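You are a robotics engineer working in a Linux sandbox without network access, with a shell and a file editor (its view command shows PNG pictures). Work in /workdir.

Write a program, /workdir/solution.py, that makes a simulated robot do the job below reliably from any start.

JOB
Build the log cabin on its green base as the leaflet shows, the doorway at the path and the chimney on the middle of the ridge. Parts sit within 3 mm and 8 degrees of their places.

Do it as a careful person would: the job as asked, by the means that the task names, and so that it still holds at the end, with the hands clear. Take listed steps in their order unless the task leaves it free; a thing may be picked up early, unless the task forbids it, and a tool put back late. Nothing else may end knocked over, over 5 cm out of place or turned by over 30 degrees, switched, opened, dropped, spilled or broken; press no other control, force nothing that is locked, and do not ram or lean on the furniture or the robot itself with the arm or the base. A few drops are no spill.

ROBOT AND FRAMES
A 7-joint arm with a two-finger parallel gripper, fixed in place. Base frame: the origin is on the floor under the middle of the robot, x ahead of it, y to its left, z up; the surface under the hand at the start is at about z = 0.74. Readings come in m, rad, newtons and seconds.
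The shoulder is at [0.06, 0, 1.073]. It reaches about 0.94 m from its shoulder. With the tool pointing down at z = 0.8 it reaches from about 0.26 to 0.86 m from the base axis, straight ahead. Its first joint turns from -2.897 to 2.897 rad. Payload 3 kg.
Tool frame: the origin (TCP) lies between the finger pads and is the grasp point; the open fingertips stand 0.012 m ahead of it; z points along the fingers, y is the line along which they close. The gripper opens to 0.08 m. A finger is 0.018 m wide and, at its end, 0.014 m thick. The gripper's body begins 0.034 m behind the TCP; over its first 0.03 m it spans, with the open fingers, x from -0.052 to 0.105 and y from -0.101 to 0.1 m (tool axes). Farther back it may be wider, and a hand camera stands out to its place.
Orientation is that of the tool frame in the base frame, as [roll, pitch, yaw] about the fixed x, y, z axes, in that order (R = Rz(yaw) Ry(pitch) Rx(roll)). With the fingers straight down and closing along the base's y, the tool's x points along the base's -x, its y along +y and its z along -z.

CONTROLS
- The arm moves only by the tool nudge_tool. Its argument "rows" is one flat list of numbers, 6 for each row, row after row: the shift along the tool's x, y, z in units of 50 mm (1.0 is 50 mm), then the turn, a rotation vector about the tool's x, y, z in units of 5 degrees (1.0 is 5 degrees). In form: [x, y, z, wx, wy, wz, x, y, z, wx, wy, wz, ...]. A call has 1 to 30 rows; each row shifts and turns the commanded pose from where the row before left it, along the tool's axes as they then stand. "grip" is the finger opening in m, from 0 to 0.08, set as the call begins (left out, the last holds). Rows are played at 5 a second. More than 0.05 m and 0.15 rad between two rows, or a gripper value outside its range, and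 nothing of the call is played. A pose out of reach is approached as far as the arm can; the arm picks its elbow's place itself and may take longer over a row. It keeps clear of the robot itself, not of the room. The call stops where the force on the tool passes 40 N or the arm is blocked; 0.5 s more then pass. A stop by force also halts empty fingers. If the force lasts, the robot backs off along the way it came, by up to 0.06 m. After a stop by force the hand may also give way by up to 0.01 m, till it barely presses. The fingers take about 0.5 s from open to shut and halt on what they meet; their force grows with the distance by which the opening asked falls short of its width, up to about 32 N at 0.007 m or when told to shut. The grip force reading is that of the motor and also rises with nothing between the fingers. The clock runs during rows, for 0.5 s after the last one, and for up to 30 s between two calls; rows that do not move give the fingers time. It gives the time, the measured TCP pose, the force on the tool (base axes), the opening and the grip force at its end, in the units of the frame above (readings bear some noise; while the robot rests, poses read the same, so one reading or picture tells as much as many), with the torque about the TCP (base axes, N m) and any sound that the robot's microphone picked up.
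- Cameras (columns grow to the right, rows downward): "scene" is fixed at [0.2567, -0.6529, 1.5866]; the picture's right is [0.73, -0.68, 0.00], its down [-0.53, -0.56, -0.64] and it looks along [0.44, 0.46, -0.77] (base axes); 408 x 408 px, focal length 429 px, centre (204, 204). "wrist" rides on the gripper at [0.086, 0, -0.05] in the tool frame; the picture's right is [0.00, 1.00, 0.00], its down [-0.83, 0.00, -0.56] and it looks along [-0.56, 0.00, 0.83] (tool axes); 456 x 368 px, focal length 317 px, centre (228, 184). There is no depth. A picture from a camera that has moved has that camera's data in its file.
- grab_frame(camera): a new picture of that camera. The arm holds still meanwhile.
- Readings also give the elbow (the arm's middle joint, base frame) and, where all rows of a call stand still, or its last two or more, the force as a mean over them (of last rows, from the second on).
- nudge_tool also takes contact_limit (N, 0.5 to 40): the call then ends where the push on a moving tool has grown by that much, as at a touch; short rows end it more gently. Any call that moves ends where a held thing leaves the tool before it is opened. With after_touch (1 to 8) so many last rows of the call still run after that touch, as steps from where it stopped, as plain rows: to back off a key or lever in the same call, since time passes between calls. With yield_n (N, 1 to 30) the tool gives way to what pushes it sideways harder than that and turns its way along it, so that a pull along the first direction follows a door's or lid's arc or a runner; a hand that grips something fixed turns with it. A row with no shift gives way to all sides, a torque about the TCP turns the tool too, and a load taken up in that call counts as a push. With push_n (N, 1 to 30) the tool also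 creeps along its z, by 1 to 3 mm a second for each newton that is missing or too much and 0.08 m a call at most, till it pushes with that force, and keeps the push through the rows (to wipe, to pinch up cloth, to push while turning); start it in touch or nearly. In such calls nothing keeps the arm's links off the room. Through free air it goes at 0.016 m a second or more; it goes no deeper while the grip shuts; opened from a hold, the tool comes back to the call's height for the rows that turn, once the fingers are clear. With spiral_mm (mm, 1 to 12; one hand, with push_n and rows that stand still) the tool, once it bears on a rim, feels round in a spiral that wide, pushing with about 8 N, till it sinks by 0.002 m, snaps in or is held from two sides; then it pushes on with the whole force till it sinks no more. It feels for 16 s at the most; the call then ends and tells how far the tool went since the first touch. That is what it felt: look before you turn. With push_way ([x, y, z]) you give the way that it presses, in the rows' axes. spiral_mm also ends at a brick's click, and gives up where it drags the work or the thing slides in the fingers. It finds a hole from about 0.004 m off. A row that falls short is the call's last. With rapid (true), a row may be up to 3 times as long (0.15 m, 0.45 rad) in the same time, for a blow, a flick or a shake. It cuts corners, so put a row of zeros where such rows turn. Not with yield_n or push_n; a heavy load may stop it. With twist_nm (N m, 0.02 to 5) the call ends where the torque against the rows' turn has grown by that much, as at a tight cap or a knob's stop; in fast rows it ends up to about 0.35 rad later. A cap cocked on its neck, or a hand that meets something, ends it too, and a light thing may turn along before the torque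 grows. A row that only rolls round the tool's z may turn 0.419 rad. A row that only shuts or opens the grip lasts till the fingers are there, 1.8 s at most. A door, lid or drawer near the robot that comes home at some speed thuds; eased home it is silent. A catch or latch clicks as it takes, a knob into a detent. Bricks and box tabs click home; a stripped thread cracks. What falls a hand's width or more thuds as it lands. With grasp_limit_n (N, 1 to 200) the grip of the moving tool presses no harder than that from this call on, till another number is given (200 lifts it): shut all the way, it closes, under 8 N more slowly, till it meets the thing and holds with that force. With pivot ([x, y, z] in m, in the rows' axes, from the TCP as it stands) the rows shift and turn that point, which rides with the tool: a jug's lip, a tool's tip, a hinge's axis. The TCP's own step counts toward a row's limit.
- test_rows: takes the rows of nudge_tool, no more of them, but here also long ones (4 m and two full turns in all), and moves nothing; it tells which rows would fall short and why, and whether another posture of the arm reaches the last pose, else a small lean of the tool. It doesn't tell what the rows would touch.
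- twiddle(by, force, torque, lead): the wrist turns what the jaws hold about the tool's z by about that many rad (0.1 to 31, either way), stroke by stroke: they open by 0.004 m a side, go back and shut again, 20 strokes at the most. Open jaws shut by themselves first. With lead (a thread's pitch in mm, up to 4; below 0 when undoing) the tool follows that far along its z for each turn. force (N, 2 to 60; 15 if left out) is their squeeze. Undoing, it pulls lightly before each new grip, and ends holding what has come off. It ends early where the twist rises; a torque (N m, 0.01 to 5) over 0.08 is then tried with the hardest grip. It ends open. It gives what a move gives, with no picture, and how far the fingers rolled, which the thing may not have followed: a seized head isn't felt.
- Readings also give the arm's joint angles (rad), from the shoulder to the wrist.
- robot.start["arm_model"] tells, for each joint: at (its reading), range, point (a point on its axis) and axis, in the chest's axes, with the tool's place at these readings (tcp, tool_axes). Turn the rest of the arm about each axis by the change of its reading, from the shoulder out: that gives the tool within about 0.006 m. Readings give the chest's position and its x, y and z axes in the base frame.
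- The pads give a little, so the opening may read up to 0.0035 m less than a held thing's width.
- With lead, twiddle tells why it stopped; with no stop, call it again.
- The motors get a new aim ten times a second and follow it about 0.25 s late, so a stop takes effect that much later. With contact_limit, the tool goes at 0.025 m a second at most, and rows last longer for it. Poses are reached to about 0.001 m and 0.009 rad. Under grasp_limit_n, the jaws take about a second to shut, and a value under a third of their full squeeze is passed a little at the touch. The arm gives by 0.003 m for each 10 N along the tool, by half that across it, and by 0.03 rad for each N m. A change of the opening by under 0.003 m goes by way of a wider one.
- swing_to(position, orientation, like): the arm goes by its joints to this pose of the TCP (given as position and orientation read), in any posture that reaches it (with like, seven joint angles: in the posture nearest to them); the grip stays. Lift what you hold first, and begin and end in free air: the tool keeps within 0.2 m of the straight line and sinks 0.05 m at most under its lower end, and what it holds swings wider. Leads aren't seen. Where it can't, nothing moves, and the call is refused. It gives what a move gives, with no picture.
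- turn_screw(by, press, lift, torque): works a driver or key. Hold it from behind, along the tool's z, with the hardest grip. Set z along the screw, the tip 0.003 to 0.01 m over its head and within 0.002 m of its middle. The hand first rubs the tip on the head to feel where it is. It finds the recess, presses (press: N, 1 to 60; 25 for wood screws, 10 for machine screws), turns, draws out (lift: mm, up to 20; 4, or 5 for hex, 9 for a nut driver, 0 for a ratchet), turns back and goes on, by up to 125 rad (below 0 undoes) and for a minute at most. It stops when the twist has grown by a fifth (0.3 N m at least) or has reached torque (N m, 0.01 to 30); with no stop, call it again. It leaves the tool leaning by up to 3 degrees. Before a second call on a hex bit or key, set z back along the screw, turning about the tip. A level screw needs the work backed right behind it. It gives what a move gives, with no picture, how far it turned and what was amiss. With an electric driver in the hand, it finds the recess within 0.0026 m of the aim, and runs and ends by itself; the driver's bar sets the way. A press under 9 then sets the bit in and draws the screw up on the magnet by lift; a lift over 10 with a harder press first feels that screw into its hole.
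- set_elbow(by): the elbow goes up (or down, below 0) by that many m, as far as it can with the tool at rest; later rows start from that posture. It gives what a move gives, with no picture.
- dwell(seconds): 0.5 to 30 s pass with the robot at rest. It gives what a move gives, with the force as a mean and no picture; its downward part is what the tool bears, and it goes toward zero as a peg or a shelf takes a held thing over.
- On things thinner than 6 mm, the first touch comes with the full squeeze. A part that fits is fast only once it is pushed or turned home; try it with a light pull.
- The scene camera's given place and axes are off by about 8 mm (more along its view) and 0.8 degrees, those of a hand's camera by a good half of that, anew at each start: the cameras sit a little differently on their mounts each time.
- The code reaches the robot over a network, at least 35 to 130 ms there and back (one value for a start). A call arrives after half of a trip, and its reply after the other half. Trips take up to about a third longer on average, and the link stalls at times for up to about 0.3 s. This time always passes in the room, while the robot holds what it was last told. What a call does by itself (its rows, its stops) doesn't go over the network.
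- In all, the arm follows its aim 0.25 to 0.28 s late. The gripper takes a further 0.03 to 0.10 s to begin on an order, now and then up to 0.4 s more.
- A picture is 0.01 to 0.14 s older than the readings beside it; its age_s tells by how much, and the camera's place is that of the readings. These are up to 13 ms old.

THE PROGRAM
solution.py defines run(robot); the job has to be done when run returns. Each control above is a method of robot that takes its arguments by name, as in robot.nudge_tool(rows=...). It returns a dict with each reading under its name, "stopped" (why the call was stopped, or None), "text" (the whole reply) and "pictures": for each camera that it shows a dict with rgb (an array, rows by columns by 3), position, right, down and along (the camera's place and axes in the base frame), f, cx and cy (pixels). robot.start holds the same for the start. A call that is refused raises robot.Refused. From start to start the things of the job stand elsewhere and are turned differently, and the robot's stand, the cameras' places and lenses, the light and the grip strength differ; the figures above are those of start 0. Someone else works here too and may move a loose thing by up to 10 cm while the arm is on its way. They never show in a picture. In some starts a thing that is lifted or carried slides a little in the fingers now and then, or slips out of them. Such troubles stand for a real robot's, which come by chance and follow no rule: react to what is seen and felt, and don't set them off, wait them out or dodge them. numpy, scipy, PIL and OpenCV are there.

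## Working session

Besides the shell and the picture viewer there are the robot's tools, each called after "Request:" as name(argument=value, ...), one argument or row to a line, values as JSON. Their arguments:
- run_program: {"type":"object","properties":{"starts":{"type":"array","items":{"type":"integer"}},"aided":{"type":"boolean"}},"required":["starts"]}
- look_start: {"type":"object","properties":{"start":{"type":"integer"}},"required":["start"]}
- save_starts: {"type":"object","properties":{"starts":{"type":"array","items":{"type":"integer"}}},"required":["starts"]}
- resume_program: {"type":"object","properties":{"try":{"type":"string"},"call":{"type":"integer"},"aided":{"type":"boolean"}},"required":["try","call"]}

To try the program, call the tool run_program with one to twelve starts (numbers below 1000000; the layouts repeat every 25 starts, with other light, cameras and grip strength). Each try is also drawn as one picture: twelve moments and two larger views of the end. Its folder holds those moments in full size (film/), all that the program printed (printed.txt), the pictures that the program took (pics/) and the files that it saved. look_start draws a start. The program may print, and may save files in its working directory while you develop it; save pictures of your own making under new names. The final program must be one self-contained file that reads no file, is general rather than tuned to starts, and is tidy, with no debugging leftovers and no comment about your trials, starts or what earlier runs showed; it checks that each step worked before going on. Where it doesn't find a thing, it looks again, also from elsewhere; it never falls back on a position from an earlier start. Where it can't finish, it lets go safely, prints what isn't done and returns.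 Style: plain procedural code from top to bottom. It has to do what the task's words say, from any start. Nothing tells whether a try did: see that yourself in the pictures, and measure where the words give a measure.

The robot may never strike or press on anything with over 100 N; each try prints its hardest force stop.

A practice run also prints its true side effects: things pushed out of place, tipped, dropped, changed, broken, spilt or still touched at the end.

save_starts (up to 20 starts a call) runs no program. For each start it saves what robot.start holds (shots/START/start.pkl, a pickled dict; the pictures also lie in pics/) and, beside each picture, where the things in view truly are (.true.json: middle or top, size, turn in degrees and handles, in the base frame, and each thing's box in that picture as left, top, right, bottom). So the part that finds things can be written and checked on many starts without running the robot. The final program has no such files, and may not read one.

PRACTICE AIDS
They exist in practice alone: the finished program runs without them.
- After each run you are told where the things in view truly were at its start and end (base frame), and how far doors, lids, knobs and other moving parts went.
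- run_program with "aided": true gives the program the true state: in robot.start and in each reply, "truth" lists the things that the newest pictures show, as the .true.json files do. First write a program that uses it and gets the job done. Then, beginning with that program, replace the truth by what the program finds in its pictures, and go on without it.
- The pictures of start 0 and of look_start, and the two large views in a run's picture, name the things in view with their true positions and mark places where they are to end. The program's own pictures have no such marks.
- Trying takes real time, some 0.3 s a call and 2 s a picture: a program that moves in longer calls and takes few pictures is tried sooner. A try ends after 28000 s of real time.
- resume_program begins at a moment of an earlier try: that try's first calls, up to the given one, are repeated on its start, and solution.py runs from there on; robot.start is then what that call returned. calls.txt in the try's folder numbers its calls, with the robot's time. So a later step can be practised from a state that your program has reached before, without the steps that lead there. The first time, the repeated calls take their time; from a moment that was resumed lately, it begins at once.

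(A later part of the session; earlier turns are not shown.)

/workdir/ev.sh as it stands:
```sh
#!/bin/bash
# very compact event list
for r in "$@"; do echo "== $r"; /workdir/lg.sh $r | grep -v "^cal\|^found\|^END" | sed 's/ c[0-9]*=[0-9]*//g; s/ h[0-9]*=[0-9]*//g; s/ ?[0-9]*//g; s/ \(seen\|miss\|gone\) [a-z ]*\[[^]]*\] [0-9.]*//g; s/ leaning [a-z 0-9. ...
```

Request:
run_program(
  starts=[255,86,276,278,281,283,287,289,290,292,293,295],
)

```text
start 255: the program ran to its end; ended at 1033 s after 583 calls; force stops 0; side effects: none; picture: runs/059_start255/film.png
truly, at the start (base frame, m): cabin base middle [0.624, -0.041, 0.757], turned -89.0 degrees; side wall log middle [0.425, 0.302, 0.754], turned 40.0 degrees; side wall log middle [0.553, 0.263, 0.759], turned -90.0 degrees; side wall log middle [0.598, 0.263, 0.759], turned -90.0 degrees; side wall log middle [0.63, 0.273, 0.759], turned 86.0 degrees; side wall log middle [0.688, 0.263, 0.759], turned -90.0 degrees; side wall log middle [0.733, 0.263, 0.759], turned -90.0 degrees; door log middle [0.416, 0.17, 0.75], turned -50.0 degrees; end wall log middle [0.508, -0.229, 0.759], turned -90.0 degrees; door log middle [0.572, 0.134, 0.759], turned 34.0 degrees; end wall log middle [0.553, -0.229, 0.759], turned -90.0 degrees; door log middle [0.636, 0.082, 0.755], turned 124.0 degrees; end wall log middle [0.604, -0.245, 0.759], turned 94.0 degrees; door log middle [0.728, 0.117, 0.759], turned -139.0 degrees; end wall log middle [0.643, -0.229, 0.759], turned -90.0 degrees; cabin gable middle [0.688, -0.229, 0.77], turned -90.0 degrees
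truly, at the end (base frame, m): cabin base middle [0.624, -0.041, 0.757], turned -89.0 degrees; side wall log middle [0.638, -0.001, 0.803], turned 1.0 degrees; side wall log middle [0.638, -0.001, 0.822], turned 1.0 degrees; side wall log middle [0.638, -0.001, 0.783], turned -180.0 degrees; door log middle [0.567, -0.001, 0.774], turned -90.0 degrees; end wall log middle [0.71, -0.041, 0.793], turned -89.0 degrees; door log middle [0.567, -0.002, 0.793], turned 90.0 degrees; end wall log middle [0.71, -0.04, 0.774], turned -89.0 degrees; end wall log middle [0.71, -0.04, 0.812], turned 91.0 degrees; end wall log middle [0.568, -0.042, 0.812], turned -89.0 degrees; cabin gable middle [0.709, -0.04, 0.843], turned -89.0 degrees; roof panel middle [0.639, -0.007, 0.853], turned 1.0 degrees; cabin gable middle [0.567, -0.041, 0.843], turned -89.0 degrees; roof panel middle [0.64, -0.074, 0.853], turned 1.0 degrees; chimney middle [0.638, -0.041, 0.884], turned -90.0 degrees; wall log board middle [0.62, 0.225, 0.744], turned -90.0 degrees
The cabin is built.

start 86: the program ran to its end; ended at 1144 s after 589 calls; force stops 1, the hardest at 40 N; side effects: none; picture: runs/059_start86/film.png
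truly, at the start (base frame, m): cabin base middle [0.679, 0.018, 0.757], turned -86.0 degrees; side wall log middle [0.464, 0.289, 0.754], turned -155.0 degrees; side wall log middle [0.591, 0.315, 0.759], turned -86.0 degrees; side wall log middle [0.636, 0.319, 0.759], turned -86.0 degrees; side wall log middle [0.681, 0.322, 0.759], turned -86.0 degrees; side wall log middle [0.74, 0.337, 0.759], turned -72.0 degrees; side wall log middle [0.82, 0.322, 0.747], turned -88.0 degrees; door log middle [0.532, 0.217, 0.755], turned 159.0 degrees; end wall log middle [0.488, -0.21, 0.754], turned 161.0 degrees; door log middle [0.614, 0.181, 0.759], turned -47.0 degrees; end wall log middle [0.597, -0.195, 0.759], turned -87.0 degrees; door log middle [0.712, 0.163, 0.759], turned 18.0 degrees; end wall log middle [0.642, -0.193, 0.759], turned -87.0 degrees; door log middle [0.795, 0.192, 0.759], turned 61.0 degrees; end wall log middle [0.687, -0.191, 0.759], turned -87.0 degrees; cabin gable middle [0.38, -0.262, 0.762], turned 117.0 degrees
truly, at the end (base frame, m): cabin base middle [0.602, 0.025, 0.757], turned -86.0 degrees; side wall log middle [0.619, -0.014, 0.803], turned -177.0 degrees; side wall log middle [0.614, 0.066, 0.803], turned -177.0 degrees; side wall log middle [0.614, 0.065, 0.783], turned -176.0 degrees; side wall log middle [0.619, -0.014, 0.783], turned -176.0 degrees; side wall log middle [0.618, -0.013, 0.822], turned -177.0 degrees; side wall log middle [0.614, 0.067, 0.822], turned -177.0 degrees; door log middle [0.543, 0.061, 0.793], turned 93.0 degrees; end wall log middle [0.687, 0.03, 0.812], turned -87.0 degrees; door log middle [0.543, 0.061, 0.774], turned -86.0 degrees; end wall log middle [0.687, 0.03, 0.774], turned -86.0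 degrees; door log middle [0.548, -0.018, 0.774], turned -86.0 degrees; end wall log middle [0.545, 0.022, 0.812], turned -87.0 degrees; door log middle [0.548, -0.019, 0.793], turned 93.0 degrees; end wall log middle [0.688, 0.03, 0.793], turned -86.0 degrees; cabin gable middle [0.687, 0.031, 0.843], turned -87.0 degrees
The cabin is built.

start 276: the program ran to its end; ended at 786 s after 461 calls; force stops 0; side effects: none; picture: runs/059_start276/film.png
truly, at the start (base frame, m): cabin base middle [0.67, 0.015, 0.757], turned -90.0 degrees; side wall log middle [0.395, 0.274, 0.75], turned 83.0 degrees; side wall log middle [0.593, 0.328, 0.759], turned -89.0 degrees; side wall log middle [0.638, 0.328, 0.759], turned -89.0 degrees; side wall log middle [0.683, 0.329, 0.759], turned -89.0 degrees; side wall log middle [0.728, 0.329, 0.759], turned -89.0 degrees; side wall log middle [0.773, 0.329, 0.759], turned -89.0 degrees; door log middle [0.47, 0.124, 0.75], turned 148.0 degrees; end wall log middle [0.46, -0.095, 0.75], turned 69.0 degrees; door log middle [0.622, 0.161, 0.759], turned -31.0 degrees; end wall log middle [0.602, -0.179, 0.759], turned -90.0 degrees; door log middle [0.677, 0.158, 0.759], turned -70.0 degrees; end wall log middle [0.647, -0.179, 0.759], turned -90.0 degrees; door log middle [0.733, 0.159, 0.759], turned -165.0 degrees; end wall log middle [0.692, -0.179, 0.759], turned -90.0 degrees; cabin gable middle [0.412, -0.241, 0.762], turned 97.0 degrees
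truly, at the end (base frame, m): cabin base middle [0.67, 0.015, 0.757], turned -90.0 degrees; side wall log middle [0.686, 0.055, 0.803], turned 0.0 degrees; side wall log middle [0.686, -0.025, 0.803], turned 180.0 degrees; side wall log middle [0.685, 0.055, 0.783], turned 180.0 degrees; side wall log middle [0.686, -0.025, 0.783], turned -180.0 degrees; side wall log middle [0.686, -0.025, 0.822], turned 180.0 degrees; side wall log middle [0.685, 0.055, 0.822], turned -180.0 degrees; door log middle [0.614, 0.055, 0.793], turned 90.0 degrees; end wall log middle [0.757, 0.015, 0.793], turned 90.0 degrees; door log middle [0.615, -0.025, 0.793], turned -90.0 degrees; end wall log middle [0.614, 0.015, 0.812], turned -90.0 degrees; door log middle [0.614, -0.025, 0.774], turned -90.0 degrees; end wall log middle [0.757, 0.015, 0.812], turned -90.0 degrees; door log middle [0.614, 0.055, 0.774], turned 90.0 degrees; end wall log middle [0.756, 0.015, 0.774], turned -90.0 degrees; cabin gable middle [0.757, 0.014, 0.843], turned 90.0 degrees
The cabin is built.

start 278: the program ran to its end; ended at 804 s after 493 calls; force stops 0; side effects: none; picture: runs/059_start278/film.png
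truly, at the start (base frame, m): cabin base middle [0.688, -0.037, 0.757], turned -84.0 degrees; side wall log middle [0.488, 0.258, 0.756], turned 174.0 degrees; side wall log middle [0.69, 0.273, 0.759], turned -92.0 degrees; side wall log middle [0.735, 0.272, 0.759], turned -92.0 degrees; side wall log middle [0.78, 0.27, 0.759], turned -92.0 degrees; door log middle [0.48, 0.146, 0.75], turned 78.0 degrees; end wall log middle [0.558, -0.229, 0.759], turned -90.0 degrees; end wall log middle [0.602, -0.25, 0.759], turned 96.0 degrees; door log middle [0.695, 0.129, 0.759], turned -92.0 degrees; end wall log middle [0.648, -0.229, 0.759], turned -90.0 degrees; door log middle [0.757, 0.127, 0.759], turned -92.0 degrees; end wall log middle [0.693, -0.229, 0.759], turned -90.0 degrees; cabin gable middle [0.466, -0.186, 0.762], turned -68.0 degrees; roof panel middle [0.765, -0.37, 0.758], turned 177.0 degrees; cabin gable middle [0.783, -0.229, 0.77], turned -90.0 degrees; roof panel middle [0.694, -0.453, 0.76], turned 0.0 degrees
truly, at the end (base frame, m): cabin base middle [0.688, -0.036, 0.757], turned -85.0 degrees; side wall log middle [0.699, 0.004, 0.803], turned -175.0 degrees; side wall log middle [0.707, -0.076, 0.822], turned -174.0 degrees; side wall log middle [0.699, 0.005, 0.783], turned -174.0 degrees; side wall log middle [0.707, -0.075, 0.783], turned -174.0 degrees; side wall log middle [0.706, -0.076, 0.803], turned -174.0 degrees; side wall log middle [0.699, 0.004, 0.822], turned -174.0 degrees; door log middle [0.629, -0.002, 0.793], turned 96.0 degrees; end wall log middle [0.774, -0.029, 0.793], turned -85.0 degrees; door log middle [0.636, -0.082, 0.793], turned 96.0 degrees; end wall log middle [0.773, -0.028, 0.774], turned 96.0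 degrees; door log middle [0.636, -0.082, 0.774], turned -84.0 degrees; end wall log middle [0.632, -0.043, 0.812], turned -85.0 degrees; door log middle [0.628, -0.002, 0.774], turned -84.0 degrees; end wall log middle [0.774, -0.029, 0.812], turned -85.0 degrees; cabin gable middle [0.773, -0.029, 0.843], turned 96.0 degrees
The cabin is built.

start 281: the program ran to its end; ended at 866 s after 491 calls; force stops 0; side effects: none; picture: runs/059_start281/film.png
truly, at the start (base frame, m): cabin base middle [0.678, -0.039, 0.757], turned -90.0 degrees; side wall log middle [0.436, 0.245, 0.75], turned -102.0 degrees; side wall log middle [0.574, 0.284, 0.759], turned -92.0 degrees; side wall log middle [0.624, 0.294, 0.759], turned 92.0 degrees; side wall log middle [0.665, 0.284, 0.759], turned -79.0 degrees; side wall log middle [0.715, 0.313, 0.759], turned -95.0 degrees; side wall log middle [0.769, 0.267, 0.759], turned -88.0 degrees; door log middle [0.492, 0.144, 0.75], turned -89.0 degrees; end wall log middle [0.518, -0.234, 0.757], turned -11.0 degrees; door log middle [0.63, 0.119, 0.759], turned -88.0 degrees; end wall log middle [0.603, -0.229, 0.759], turned -90.0 degrees; door log middle [0.708, 0.132, 0.759], turned -162.0 degrees; end wall log middle [0.648, -0.229, 0.759], turned -90.0 degrees; door log middle [0.768, 0.146, 0.759], turned 19.0 degrees; end wall log middle [0.693, -0.229, 0.759], turned -90.0 degrees; cabin gable middle [0.738, -0.229, 0.77], turned -90.0 degrees
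truly, at the end (base frame, m): cabin base middle [0.678, -0.039, 0.757], turned -90.0 degrees; side wall log middle [0.693, -0.079, 0.803], turned 180.0 degrees; side wall log middle [0.693, -0.079, 0.783], turned 180.0 degrees; side wall log middle [0.693, -0.079, 0.822], turned 180.0 degrees; side wall log middle [0.693, 0.001, 0.783], turned 180.0 degrees; side wall log middle [0.693, 0.0, 0.803], turned 180.0 degrees; door log middle [0.622, 0.001, 0.774], turned -90.0 degrees; end wall log middle [0.764, -0.04, 0.793], turned 90.0 degrees; door log middle [0.622, -0.079, 0.774], turned -90.0 degrees; end wall log middle [0.622, -0.039, 0.812], turned -90.0 degrees; door log middle [0.622, -0.079, 0.793], turned 90.0 degrees; end wall log middle [0.764, -0.04, 0.774], turned -90.0 degrees; door log middle [0.622, 0.001, 0.793], turned 90.0 degrees; end wall log middle [0.764, -0.04, 0.812], turned -90.0 degrees; cabin gable middle [0.764, -0.039, 0.843], turned -90.0 degrees; roof panel middle [0.694, -0.006, 0.853], turned 0.0 degrees
The cabin is built.

start 283: the program ran to its end; ended at 959 s after 566 calls; force stops 1, the hardest at 40 N; side effects: none; picture: runs/059_start283/film.png
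truly, at the start (base frame, m): cabin base middle [0.624, -0.094, 0.757], turned -87.0 degrees; side wall log middle [0.453, 0.237, 0.754], turned -114.0 degrees; side wall log middle [0.553, 0.213, 0.759], turned -90.0 degrees; side wall log middle [0.598, 0.213, 0.759], turned -90.0 degrees; side wall log middle [0.648, 0.273, 0.759], turned -88.0 degrees; side wall log middle [0.688, 0.213, 0.759], turned -90.0 degrees; side wall log middle [0.733, 0.213, 0.759], turned -90.0 degrees; door log middle [0.475, 0.114, 0.75], turned -92.0 degrees; end wall log middle [0.475, -0.298, 0.757], turned -143.0 degrees; door log middle [0.58, 0.086, 0.759], turned 92.0 degrees; end wall log middle [0.553, -0.279, 0.759], turned -90.0 degrees; door log middle [0.627, 0.055, 0.759], turned -3.0 degrees; end wall log middle [0.598, -0.279, 0.759], turned -90.0 degrees; door log middle [0.757, 0.085, 0.755], turned 18.0 degrees; end wall log middle [0.643, -0.279, 0.759], turned -90.0 degrees; cabin gable middle [0.688, -0.279, 0.77], turned -90.0 degrees
truly, at the end (base frame, m): cabin base middle [0.624, -0.094, 0.757], turned -87.0 degrees; side wall log middle [0.641, -0.133, 0.803], turned -177.0 degrees; side wall log middle [0.637, -0.054, 0.783], turned -177.0 degrees; side wall log middle [0.642, -0.134, 0.783], turned -177.0 degrees; side wall log middle [0.637, -0.054, 0.822], turned -177.0 degrees; side wall log middle [0.637, -0.053, 0.803], turned -178.0 degrees; door log middle [0.571, -0.137, 0.793], turned -88.0 degrees; end wall log middle [0.71, -0.09, 0.793], turned -87.0 degrees; door log middle [0.57, -0.137, 0.774], turned 93.0 degrees; end wall log middle [0.569, -0.097, 0.812], turned -87.0 degrees; door log middle [0.567, -0.057, 0.774], turned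 -87.0 degrees; end wall log middle [0.711, -0.09, 0.774], turned -87.0 degrees; door log middle [0.566, -0.057, 0.793], turned 93.0 degrees; end wall log middle [0.71, -0.09, 0.812], turned -87.0 degrees; cabin gable middle [0.71, -0.091, 0.843], turned -87.0 degrees; roof panel middle [0.637, -0.061, 0.853], turned 3.0 degrees
The cabin is built.

start 287: the program ran to its end; ended at 1254 s after 665 calls; force stops 0; side effects: none; picture: runs/059_start287/film.png
truly, at the start (base frame, m): cabin base middle [0.615, 0.417, 0.757], turned -49.0 degrees; side wall log middle [0.257, 0.524, 0.756], turned -169.0 degrees; side wall log middle [0.349, 0.577, 0.759], turned -44.0 degrees; side wall log middle [0.38, 0.61, 0.759], turned -44.0 degrees; side wall log middle [0.411, 0.643, 0.759], turned -44.0 degrees; side wall log middle [0.442, 0.675, 0.759], turned -44.0 degrees; side wall log middle [0.461, 0.722, 0.759], turned -45.0 degrees; door log middle [0.355, 0.305, 0.75], turned 79.0 degrees; end wall log middle [0.597, 0.147, 0.75], turned -44.0 degrees; door log middle [0.479, 0.504, 0.759], turned -44.0 degrees; end wall log middle [0.694, 0.229, 0.759], turned -45.0 degrees; door log middle [0.546, 0.54, 0.759], turned 5.0 degrees; end wall log middle [0.726, 0.261, 0.759], turned -45.0 degrees; door log middle [0.564, 0.594, 0.759], turned -44.0 degrees; end wall log middle [0.758, 0.292, 0.759], turned -45.0 degrees; cabin gable middle [0.789, 0.324, 0.77], turned -45.0 degrees
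truly, at the end (base frame, m): cabin base middle [0.615, 0.416, 0.757], turned -49.0 degrees; side wall log middle [0.6, 0.457, 0.783], turned 41.0 degrees; side wall log middle [0.653, 0.397, 0.803], turned -139.0 degrees; side wall log middle [0.653, 0.397, 0.783], turned -139.0 degrees; side wall log middle [0.6, 0.457, 0.803], turned -139.0 degrees; side wall log middle [0.6, 0.456, 0.822], turned -139.0 degrees; door log middle [0.599, 0.35, 0.793], turned -49.0 degrees; end wall log middle [0.573, 0.379, 0.812], turned -49.0 degrees; door log middle [0.546, 0.41, 0.774], turned -49.0 degrees; end wall log middle [0.68, 0.474, 0.793], turned -49.0 degrees; end wall log middle [0.68, 0.473, 0.774], turned -49.0 degrees; door log middle [0.547, 0.41, 0.793], turned -49.0 degrees; end wall log middle [0.68, 0.473, 0.812], turned -49.0 degrees; cabin gable middle [0.68, 0.473, 0.843], turned -49.0 degrees; roof panel middle [0.605, 0.452, 0.853], turned 41.0 degrees; cabin gable middle [0.573, 0.38, 0.843], turned 131.0 degrees
The cabin is built.

start 289: the program ran to its end; ended at 831 s after 476 calls; force stops 0; side effects: none; picture: runs/059_start289/film.png
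truly, at the start (base frame, m): cabin base middle [0.668, -0.035, 0.757], turned -87.0 degrees; side wall log middle [0.442, 0.25, 0.75], turned 79.0 degrees; side wall log middle [0.592, 0.259, 0.759], turned -88.0 degrees; side wall log middle [0.637, 0.26, 0.759], turned -88.0 degrees; side wall log middle [0.682, 0.262, 0.759], turned -88.0 degrees; side wall log middle [0.727, 0.263, 0.759], turned -88.0 degrees; side wall log middle [0.772, 0.265, 0.759], turned -88.0 degrees; door log middle [0.555, 0.113, 0.759], turned 27.0 degrees; end wall log middle [0.563, -0.25, 0.759], turned -87.0 degrees; door log middle [0.665, 0.122, 0.759], turned -43.0 degrees; end wall log middle [0.598, -0.253, 0.759], turned -92.0 degrees; door log middle [0.715, 0.093, 0.759], turned 100.0 degrees; end wall log middle [0.653, -0.246, 0.759], turned -87.0 degrees; door log middle [0.787, 0.101, 0.759], turned -3.0 degrees; end wall log middle [0.698, -0.243, 0.759], turned -87.0 degrees; cabin gable middle [0.383, -0.193, 0.762], turned -173.0 degrees
truly, at the end (base frame, m): cabin base middle [0.668, -0.035, 0.757], turned -87.0 degrees; side wall log middle [0.681, 0.005, 0.803], turned 3.0 degrees; side wall log middle [0.682, 0.005, 0.783], turned -177.0 degrees; side wall log middle [0.681, 0.005, 0.822], turned -177.0 degrees; end wall log middle [0.612, -0.038, 0.812], turned -87.0 degrees; door log middle [0.61, 0.002, 0.774], turned -87.0 degrees; end wall log middle [0.754, -0.032, 0.812], turned -87.0 degrees; end wall log middle [0.754, -0.031, 0.774], turned -87.0 degrees; door log middle [0.61, 0.002, 0.793], turned 92.0 degrees; end wall log middle [0.754, -0.032, 0.793], turned -87.0 degrees; cabin gable middle [0.754, -0.031, 0.843], turned -87.0 degrees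; roof panel middle [0.682, -0.001, 0.853], turned 3.0 degrees; cabin gable middle [0.612, -0.037, 0.843], turned -87.0 degrees; roof panel middle [0.686, -0.067, 0.853], turned -177.0 degrees; chimney middle [0.685, -0.034, 0.884], turned -87.0 degrees; wall log board middle [0.661, 0.223, 0.744], turned -88.0 degrees
The cabin is built.

start 290: the program ran to its end; ended at 948 s after 577 calls; force stops 0; side effects: none; picture: runs/059_start290/film.png
truly, at the start (base frame, m): cabin base middle [0.567, -0.022, 0.757], turned 90.0 degrees; side wall log middle [0.464, 0.243, 0.75], turned 82.0 degrees; side wall log middle [0.553, 0.263, 0.759], turned -90.0 degrees; side wall log middle [0.598, 0.263, 0.759], turned -90.0 degrees; side wall log middle [0.643, 0.263, 0.759], turned -90.0 degrees; side wall log middle [0.688, 0.301, 0.759], turned 83.0 degrees; side wall log middle [0.797, 0.303, 0.755], turned -45.0 degrees; door log middle [0.527, 0.119, 0.759], turned -90.0 degrees; end wall log middle [0.471, -0.158, 0.757], turned 171.0 degrees; door log middle [0.575, 0.137, 0.759], turned 119.0 degrees; end wall log middle [0.552, -0.229, 0.759], turned -90.0 degrees; door log middle [0.651, 0.119, 0.759], turned -90.0 degrees; end wall log middle [0.597, -0.229, 0.759], turned -90.0 degrees; door log middle [0.678, 0.175, 0.759], turned -91.0 degrees; end wall log middle [0.642, -0.229, 0.759], turned -90.0 degrees; cabin gable middle [0.687, -0.229, 0.77], turned -90.0 degrees
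truly, at the end (base frame, m): cabin base middle [0.567, -0.022, 0.757], turned 90.0 degrees; side wall log middle [0.553, 0.019, 0.822], turned 0.0 degrees; side wall log middle [0.552, -0.063, 0.783], turned -179.0 degrees; side wall log middle [0.552, 0.018, 0.783], turned -179.0 degrees; side wall log middle [0.552, -0.062, 0.803], turned -180.0 degrees; side wall log middle [0.552, 0.018, 0.803], turned 0.0 degrees; door log middle [0.623, -0.062, 0.774], turned -90.0 degrees; end wall log middle [0.481, -0.022, 0.812], turned -90.0 degrees; door log middle [0.623, 0.018, 0.793], turned 90.0 degrees; end wall log middle [0.481, -0.023, 0.774], turned -89.0 degrees; door log middle [0.623, 0.019, 0.774], turned -89.0 degrees; end wall log middle [0.481, -0.023, 0.793], turned -90.0 degrees; door log middle [0.623, -0.061, 0.793], turned -90.0 degrees; end wall log middle [0.623, -0.021, 0.812], turned -90.0 degrees; cabin gable middle [0.481, -0.022, 0.843], turned -90.0 degrees; roof panel middle [0.553, -0.055, 0.853], turned 0.0 degrees
The cabin is built.

start 292: the program ran to its end; ended at 861 s after 483 calls; force stops 0; side effects: none; picture: runs/059_start292/film.png
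truly, at the start (base frame, m): cabin base middle [0.534, 0.485, 0.757], turned -45.0 degrees; side wall log middle [0.253, 0.602, 0.759], turned -50.0 degrees; side wall log middle [0.275, 0.655, 0.759], turned -47.0 degrees; side wall log middle [0.308, 0.686, 0.759], turned -47.0 degrees; side wall log middle [0.34, 0.717, 0.759], turned -47.0 degrees; side wall log middle [0.373, 0.747, 0.759], turned -47.0 degrees; side wall log middle [0.406, 0.778, 0.759], turned -47.0 degrees; door log middle [0.229, 0.493, 0.75], turned 171.0 degrees; end wall log middle [0.589, 0.241, 0.759], turned -32.0 degrees; door log middle [0.385, 0.532, 0.759], turned 61.0 degrees; end wall log middle [0.59, 0.316, 0.759], turned -37.0 degrees; door log middle [0.447, 0.631, 0.759], turned 6.0 degrees; end wall log middle [0.655, 0.332, 0.759], turned -45.0 degrees; door log middle [0.526, 0.655, 0.759], turned -150.0 degrees; end wall log middle [0.687, 0.363, 0.759], turned -45.0 degrees; cabin gable middle [0.448, 0.224, 0.762], turned -45.0 degrees
truly, at the end (base frame, m): cabin base middle [0.534, 0.485, 0.757], turned -45.0 degrees; side wall log middle [0.516, 0.524, 0.783], turned -135.0 degrees; side wall log middle [0.573, 0.468, 0.803], turned -135.0 degrees; side wall log middle [0.573, 0.467, 0.783], turned -135.0 degrees; side wall log middle [0.517, 0.524, 0.803], turned -135.0 degrees; side wall log middle [0.573, 0.467, 0.822], turned -135.0 degrees; side wall log middle [0.516, 0.524, 0.822], turned -135.0 degrees; door log middle [0.523, 0.417, 0.793], turned 135.0 degrees; end wall log middle [0.595, 0.546, 0.793], turned -45.0 degrees; door log middle [0.466, 0.474, 0.774], turned -45.0 degrees; end wall log middle [0.494, 0.445, 0.812], turned -45.0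 degrees; door log middle [0.522, 0.417, 0.774], turned -45.0 degrees; end wall log middle [0.594, 0.546, 0.774], turned -45.0 degrees; door log middle [0.466, 0.473, 0.793], turned -45.0 degrees; end wall log middle [0.595, 0.546, 0.812], turned -45.0 degrees; cabin gable middle [0.595, 0.546, 0.843], turned -45.0 degrees
The cabin is built.

start 293: the program ran to its end; ended at 912 s after 500 calls; force stops 0; side effects: none; picture: runs/059_start293/film.png
truly, at the start (base frame, m): cabin base middle [0.565, 0.445, 0.757], turned -47.0 degrees; side wall log middle [0.272, 0.595, 0.759], turned -46.0 degrees; side wall log middle [0.304, 0.626, 0.759], turned -46.0 degrees; side wall log middle [0.337, 0.657, 0.759], turned -46.0 degrees; side wall log middle [0.369, 0.689, 0.759], turned -46.0 degrees; side wall log middle [0.402, 0.72, 0.759], turned -46.0 degrees; side wall log middle [0.434, 0.751, 0.759], turned -46.0 degrees; door log middle [0.337, 0.405, 0.75], turned -122.0 degrees; end wall log middle [0.6, 0.211, 0.75], turned -46.0 degrees; door log middle [0.427, 0.522, 0.759], turned 141.0 degrees; end wall log middle [0.659, 0.264, 0.759], turned -45.0 degrees; door log middle [0.492, 0.598, 0.759], turned -117.0 degrees; end wall log middle [0.69, 0.296, 0.759], turned -45.0 degrees; door log middle [0.527, 0.663, 0.759], turned -30.0 degrees; end wall log middle [0.722, 0.328, 0.759], turned -45.0 degrees; cabin gable middle [0.647, 0.227, 0.77], turned 140.0 degrees
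truly, at the end (base frame, m): cabin base middle [0.565, 0.444, 0.757], turned -47.0 degrees; side wall log middle [0.548, 0.484, 0.783], turned -137.0 degrees; side wall log middle [0.549, 0.484, 0.803], turned -137.0 degrees; side wall log middle [0.604, 0.426, 0.783], turned -136.0 degrees; side wall log middle [0.604, 0.426, 0.803], turned -137.0 degrees; side wall log middle [0.604, 0.425, 0.822], turned -136.0 degrees; side wall log middle [0.549, 0.483, 0.822], turned -137.0 degrees; door log middle [0.552, 0.377, 0.793], turned 133.0 degrees; end wall log middle [0.525, 0.406, 0.812], turned -47.0 degrees; door log middle [0.497, 0.435, 0.774], turned 133.0 degrees; end wall log middle [0.628, 0.503, 0.812], turned 133.0 degrees; door log middle [0.552, 0.377, 0.774], turned 133.0 degrees; end wall log middle [0.628, 0.504, 0.774], turned -47.0 degrees; door log middle [0.497, 0.435, 0.793], turned -46.0 degrees; end wall log middle [0.628, 0.503, 0.793], turned -47.0 degrees; cabin gable middle [0.628, 0.503, 0.843], turned 133.0 degrees
The cabin is built.

start 295: the program ran to its end; ended at 869 s after 518 calls; force stops 0; side effects: none; picture: runs/059_start295/film.png
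truly, at the start (base frame, m): cabin base middle [0.656, -0.033, 0.757], turned -92.0 degrees; side wall log middle [0.48, 0.255, 0.754], turned 49.0 degrees; side wall log middle [0.593, 0.28, 0.759], turned -92.0 degrees; side wall log middle [0.638, 0.278, 0.759], turned -92.0 degrees; side wall log middle [0.683, 0.277, 0.759], turned -92.0 degrees; side wall log middle [0.728, 0.275, 0.759], turned -92.0 degrees; side wall log middle [0.773, 0.274, 0.759], turned -92.0 degrees; door log middle [0.535, 0.126, 0.759], turned 102.0 degrees; end wall log middle [0.557, -0.229, 0.759], turned -90.0 degrees; door log middle [0.597, 0.128, 0.759], turned -61.0 degrees; end wall log middle [0.602, -0.229, 0.759], turned -90.0 degrees; door log middle [0.716, 0.082, 0.747], turned -2.0 degrees; end wall log middle [0.647, -0.229, 0.759], turned -90.0 degrees; door log middle [0.767, 0.15, 0.759], turned 122.0 degrees; end wall log middle [0.692, -0.229, 0.759], turned -90.0 degrees; cabin gable middle [0.767, -0.194, 0.77], turned -51.0 degrees
truly, at the end (base frame, m): cabin base middle [0.656, -0.033, 0.757], turned -92.0 degrees; side wall log middle [0.67, -0.074, 0.822], turned -1.0 degrees; side wall log middle [0.673, 0.007, 0.783], turned 178.0 degrees; side wall log middle [0.673, 0.006, 0.803], turned 179.0 degrees; side wall log middle [0.67, -0.073, 0.783], turned 178.0 degrees; side wall log middle [0.67, -0.074, 0.803], turned 179.0 degrees; side wall log middle [0.672, 0.006, 0.822], turned 179.0 degrees; door log middle [0.601, 0.009, 0.774], turned 88.0 degrees; end wall log middle [0.742, -0.035, 0.793], turned -92.0 degrees; door log middle [0.599, -0.071, 0.774], turned -92.0 degrees; end wall log middle [0.742, -0.035, 0.774], turned -92.0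 degrees; door log middle [0.601, 0.009, 0.793], turned 89.0 degrees; end wall log middle [0.743, -0.035, 0.812], turned -91.0 degrees; door log middle [0.599, -0.071, 0.793], turned 89.0 degrees; end wall log middle [0.601, -0.032, 0.812], turned -91.0 degrees; cabin gable middle [0.6, -0.033, 0.843], turned 89.0 degrees
The cabin is built.
```

```bash
cd /workdir; rm -rf tmp/src_059; cp -r src tmp/src_059; grep -H '^cal' runs/059_start*/log.txt | cut -c6-100; for s in 255 86 276 278 281 283 287 289 290 292 293 295; do grep -h '^END' runs/059_start$s/log.txt | sed 's/side[^|]*| //g' | cut -c1-220; done; N=800 ./ev.sh 059_start255 059_start86 059_start283 059_start287 059_start290; grep -n '40 N\|passed' runs/059_start86/calls.txt runs/059_start283/calls.txt | head
```

```text
059_start255/log.txt:cal [0.83 0.84 0.82 0.85 0.83 0.77]
059_start255/log.txt:cal [0.82]
059_start276/log.txt:cal [0.84 0.89 0.83 0.86 0.85 0.77]
059_start276/log.txt:cal [0.82]
059_start278/log.txt:cal [0.82 0.87 0.77 0.82 0.8 0.75]
059_start278/log.txt:cal [0.78]
059_start281/log.txt:cal [0.84 0.9 0.85 0.87 0.87 0.76]
059_start281/log.txt:cal [0.85]
059_start283/log.txt:cal [0.87 0.88 0.83 0.89 0.86 0.78]
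059_start283/log.txt:cal [0.82]
059_start287/log.txt:cal [0.85 0.9 0.85 0.86 0.87 0.79]
059_start287/log.txt:cal [0.8]
059_start289/log.txt:cal [0.83 0.88 0.82 0.84 0.84 0.77]
059_start289/log.txt:cal [0.83]
059_start290/log.txt:cal [0.82 0.88 0.87 0.87 0.82 0.76]
059_start290/log.txt:cal [0.82]
059_start292/log.txt:cal [0.84 0.89 0.83 0.88 0.86 0.77]
059_start292/log.txt:cal [0.82]
059_start293/log.txt:cal [0.84 0.86 0.81 0.87 0.87 0.78]
059_start293/log.txt:cal [0.83]
059_start295/log.txt:cal [0.85 0.86 0.82 0.85 0.83 0.77]
059_start295/log.txt:cal [0.83]
059_start86/log.txt:cal [0.78 0.85 0.15 0.01 0.21 0.02]
059_start86/log.txt:cal [0.84 0.88 0.83 0.82 0.86 0.79]
059_start86/log.txt:cal [0.85]
END 1032.7 gabl 0.65 [0.1 0.2 0.2] 0.7 | gabl 0.62 [0.3 0.3 -0.1] 0.7 | roof 0.70 [0.2 0. 0.1] 0.7 | roof 0.78 [0.8 0.4 0.] 0.2 | chim 0.68 [-1. 0.2 0.2] 0.3
END 1144.1 gabl 0.69 [0.7 -0.5 -0.5] 0.7 | gabl 0.68 [1.5 0.3 -0.3] 0.5 | roof 0.73 [-0.3 0.7 0.4] 0.3 | roof 0.76 [0.3 1. -0.7] 0.4 | chim 0.68 [-0.1 1. -0.1] 0.5
END 786.0 gabl 0.70 [-0.5 -0.4 0.6] 0.5 | gabl 0.62 [-0.1 -0.7 0.3] 0.4 | roof 0.76 [0.2 -0.6 -0.1] 0.2 | roof 0.77 [0.8 0.3 0.3] 0.2 | chim 0.74 [-0.6 -0.2 0.5] 0.5
END 804.1 gabl 0.57 [-0.4 0.8 1.1] 0.7 | gabl 0.43 [-0.2 0.1 0.9] 0.4 | roof 0.63 [-0.3 -1.2 -0.1] 0.1 | roof 0.73 [0. 0.3 0.5] 0.3 | chim 0.69 [0.7 -1. 0.3] 1.1
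END 865.7 gabl 0.71 [0.3 0.6 0.6] 0.2 | gabl 0.70 [-0.5 0.3 0.4] 0.4 | roof 0.80 [0.3 -0.6 0.2] 0.5 | roof 0.82 [0.6 0.4 0.4] 0.4 | chim 0.69 [-0. 0.2 0.4] 0.7
END 959.1 gabl 0.70 [-0.6 -0.3 -0.] 0.2 | gabl 0.71 [-0.7 0.5 -0.1] 0.2 | roof 0.78 [-0.6 -0.7 -0.1] 0.4 | roof 0.77 [-0.1 -0.1 0.3] 0.3 | chim 0.72 [0.7 -0.6 0.2] 0.4
END 1253.9 gabl 0.74 [0. -0.9 -0.5] 0.7 | gabl 0.72 [-0.3 -0.2 -0.4] 0.3 | roof 0.77 [0.3 -0.1 -0.1] 0.5 | roof 0.73 [0.1 0.1 -0.] 0.3 | chim 0.80 [-0. 0.7 0.1] 1.0
END 830.7 gabl 0.69 [0.6 -0.6 -0.4] 0.2 | gabl 0.72 [0.6 -0.2 -0.5] 0.5 | roof 0.73 [0.1 0.3 -0.] 0.2 | roof 0.79 [1.5 0.6 -0.2] 0.3 | chim 0.81 [1.8 0.7 -0.1] 0.3
END 947.7 gabl 0.61 [-0.8 0.4 0.2] 0.3 | gabl 0.64 [-0.2 0.9 0.6] 0.3 | roof 0.74 [-0.7 -0.9 -0.1] 0.4 | roof 0.75 [-0.2 0. 0.6] 0.3 | chim 0.64 [0.1 -0. 0.4] 1.0
END 860.4 gabl 0.67 [0.4 -0.8 0.1] 0.5 | gabl 0.55 [-0.3 -0.5 -0.2] 0.3 | roof 0.72 [0.7 -0.3 -0.2] 0.3 | roof 0.69 [0.9 0.2 0.] 0.3 | chim 0.51 [-0.2 0.3 -0.] 0.5
END 912.1 gabl 0.74 [-0.8 0.2 0.8] 0.7 | gabl 0.69 [-0.6 0.1 0.7] 0.5 | roof 0.74 [-0.5 -1.2 -0.1] 0.3 | roof 0.71 [-1.1 -0.1 0.4] 0.1 | chim 0.51 [1. -0.8 0.2] 0.4
END 868.8 gabl 0.67 [-1.1 -0.4 -0.3] 0.2 | gabl 0.53 [-1.9 -0. -0.2] 0.3 | roof 0.71 [0.2 -1.3 -0.9] 0.6 | roof 0.72 [0.8 -1.2 0.7] 0.3 | chim 0.68 [-0.4 -1.6 0.] 0.6
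== 059_start255
0d t73 (572,133):(3/0) blocked [-0.9 2.4 -49.7 -0.2 0.2 -0.3] [0.1, -0.5, 0.6];5d t301 (636,81)*: aside(1/6) S0.3;6d t382 (528,149)*: aside S0.0;12s t617 (630,272)*: aside S0.2;18c t886 (485,-515) up0.0,1.0*: stroke [-1.9 -0.7 -1.2] [0.4, -1.2, 2.4];18c t924 (435,-448) up-0.0,1.0*: aside S0.5;

== 059_start86
13s t598 (819,321) up0.0,1.0*: stroke [1.4 0.8 -0.2] [-0.4, 0.8, 5.1];13s t626 (830,302) up0.0,1.0*: aside(1/8) S-1.0;13s t672 (630,293) up0.0,1.0*: aside(2/0) S0.4;13s t719 (627,293) up1.0,-0.0*: aside S-0.6;17r t925 (593,-489)*: FORCE 972.3 stopped in row 19: the force on the tool passed its limit at 40 N (the readings are from after the stop); the comman;17r t981 (571,-501)*: stroke [2. 0.3 -0.4] [0.3, -0.9, 2.8];

== 059_start283
5d t270 (475,113): blocked [0. 0.3 -5.1 -0.1 0.1 -0.] [-1.3, 0.0, 1.8] stopped in row 8: the force on the tool;5d t288 (474,113): FORCE 299.9 stopped in row 7: the force on the tool passed its limit at 40 N (the readings are from after the stop); the commanded ;5d t308 (474,113): blocked [1.2 -0.9 -5.7 -0.1 -0.1 0.] [0.3, -0.2, 0.9] stopped in row 7: the force on the tool;5d t330 (475,113): blocked [1.1 0.4 -7.4 -0.2 -0. 0.] [-0.5, 0.3, -1.0] stopped in row 7: the force on the tool;6d t391 (757,84)*: aside S1.9;16r t784 (644,-409):   DROPPED 802.8 [613.5 -410. 963.4] 0.0;

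== 059_start287
3s t211 (411,642):   DROPPED 226.0 [424.6 627.1 816.2] 0.0;9s t457 (409,641): blocked [0.2 1. -51.7 0.2 -0.1 -0.] [0.5, -0.9, 0.7];12s t569 (442,674):   DROPPED 585.7 [456.6 661.6 815.5] 0.0;13s t645 (460,721)*: aside(0/8) S0.8;15g t758 (821,356)*: aside(3/21) S26.9 DROPPED 777.5 [590.2 115.9 792.9] 0.0135  ;15g t797 (558,125) up-0.0,-1.0*: aside S0.9;15g t837 (678,148) up-0.0,0.9*: stroke [-0.22 0.21 -0.11] [-0.2, -0.4, -1.0];16r t901 (850,201):   DROPPED 920.1 [809.8 184.1 955.2] 0.0(3/0);16r t941 (851,203): blocked [0.5 -1.4 -22.2 -0.1 0. 0.1] [0.1, 0.3, 0.4];16r t959 (851,203):   DROPPED 978.3 [828.9 182.8 962.4] 0.0;17r t1039 (923,62)*: stroke [-2. 0.8 -12.2] [-0.3, 1.0, 0.9];17r t1080 (876,26)*: aside(1/5)   DROPPED 1096.6 [753.6 23.5 859.1] 0.0;17r t1117 (888,-9)*: stroke [-0.6 1.1 

== 059_start290
6d t297 (678,174)*: aside S0.3;16r t768 (627,-482):   DROPPED 784.8 [597.6 -479.6 821.7] 0.0;
```

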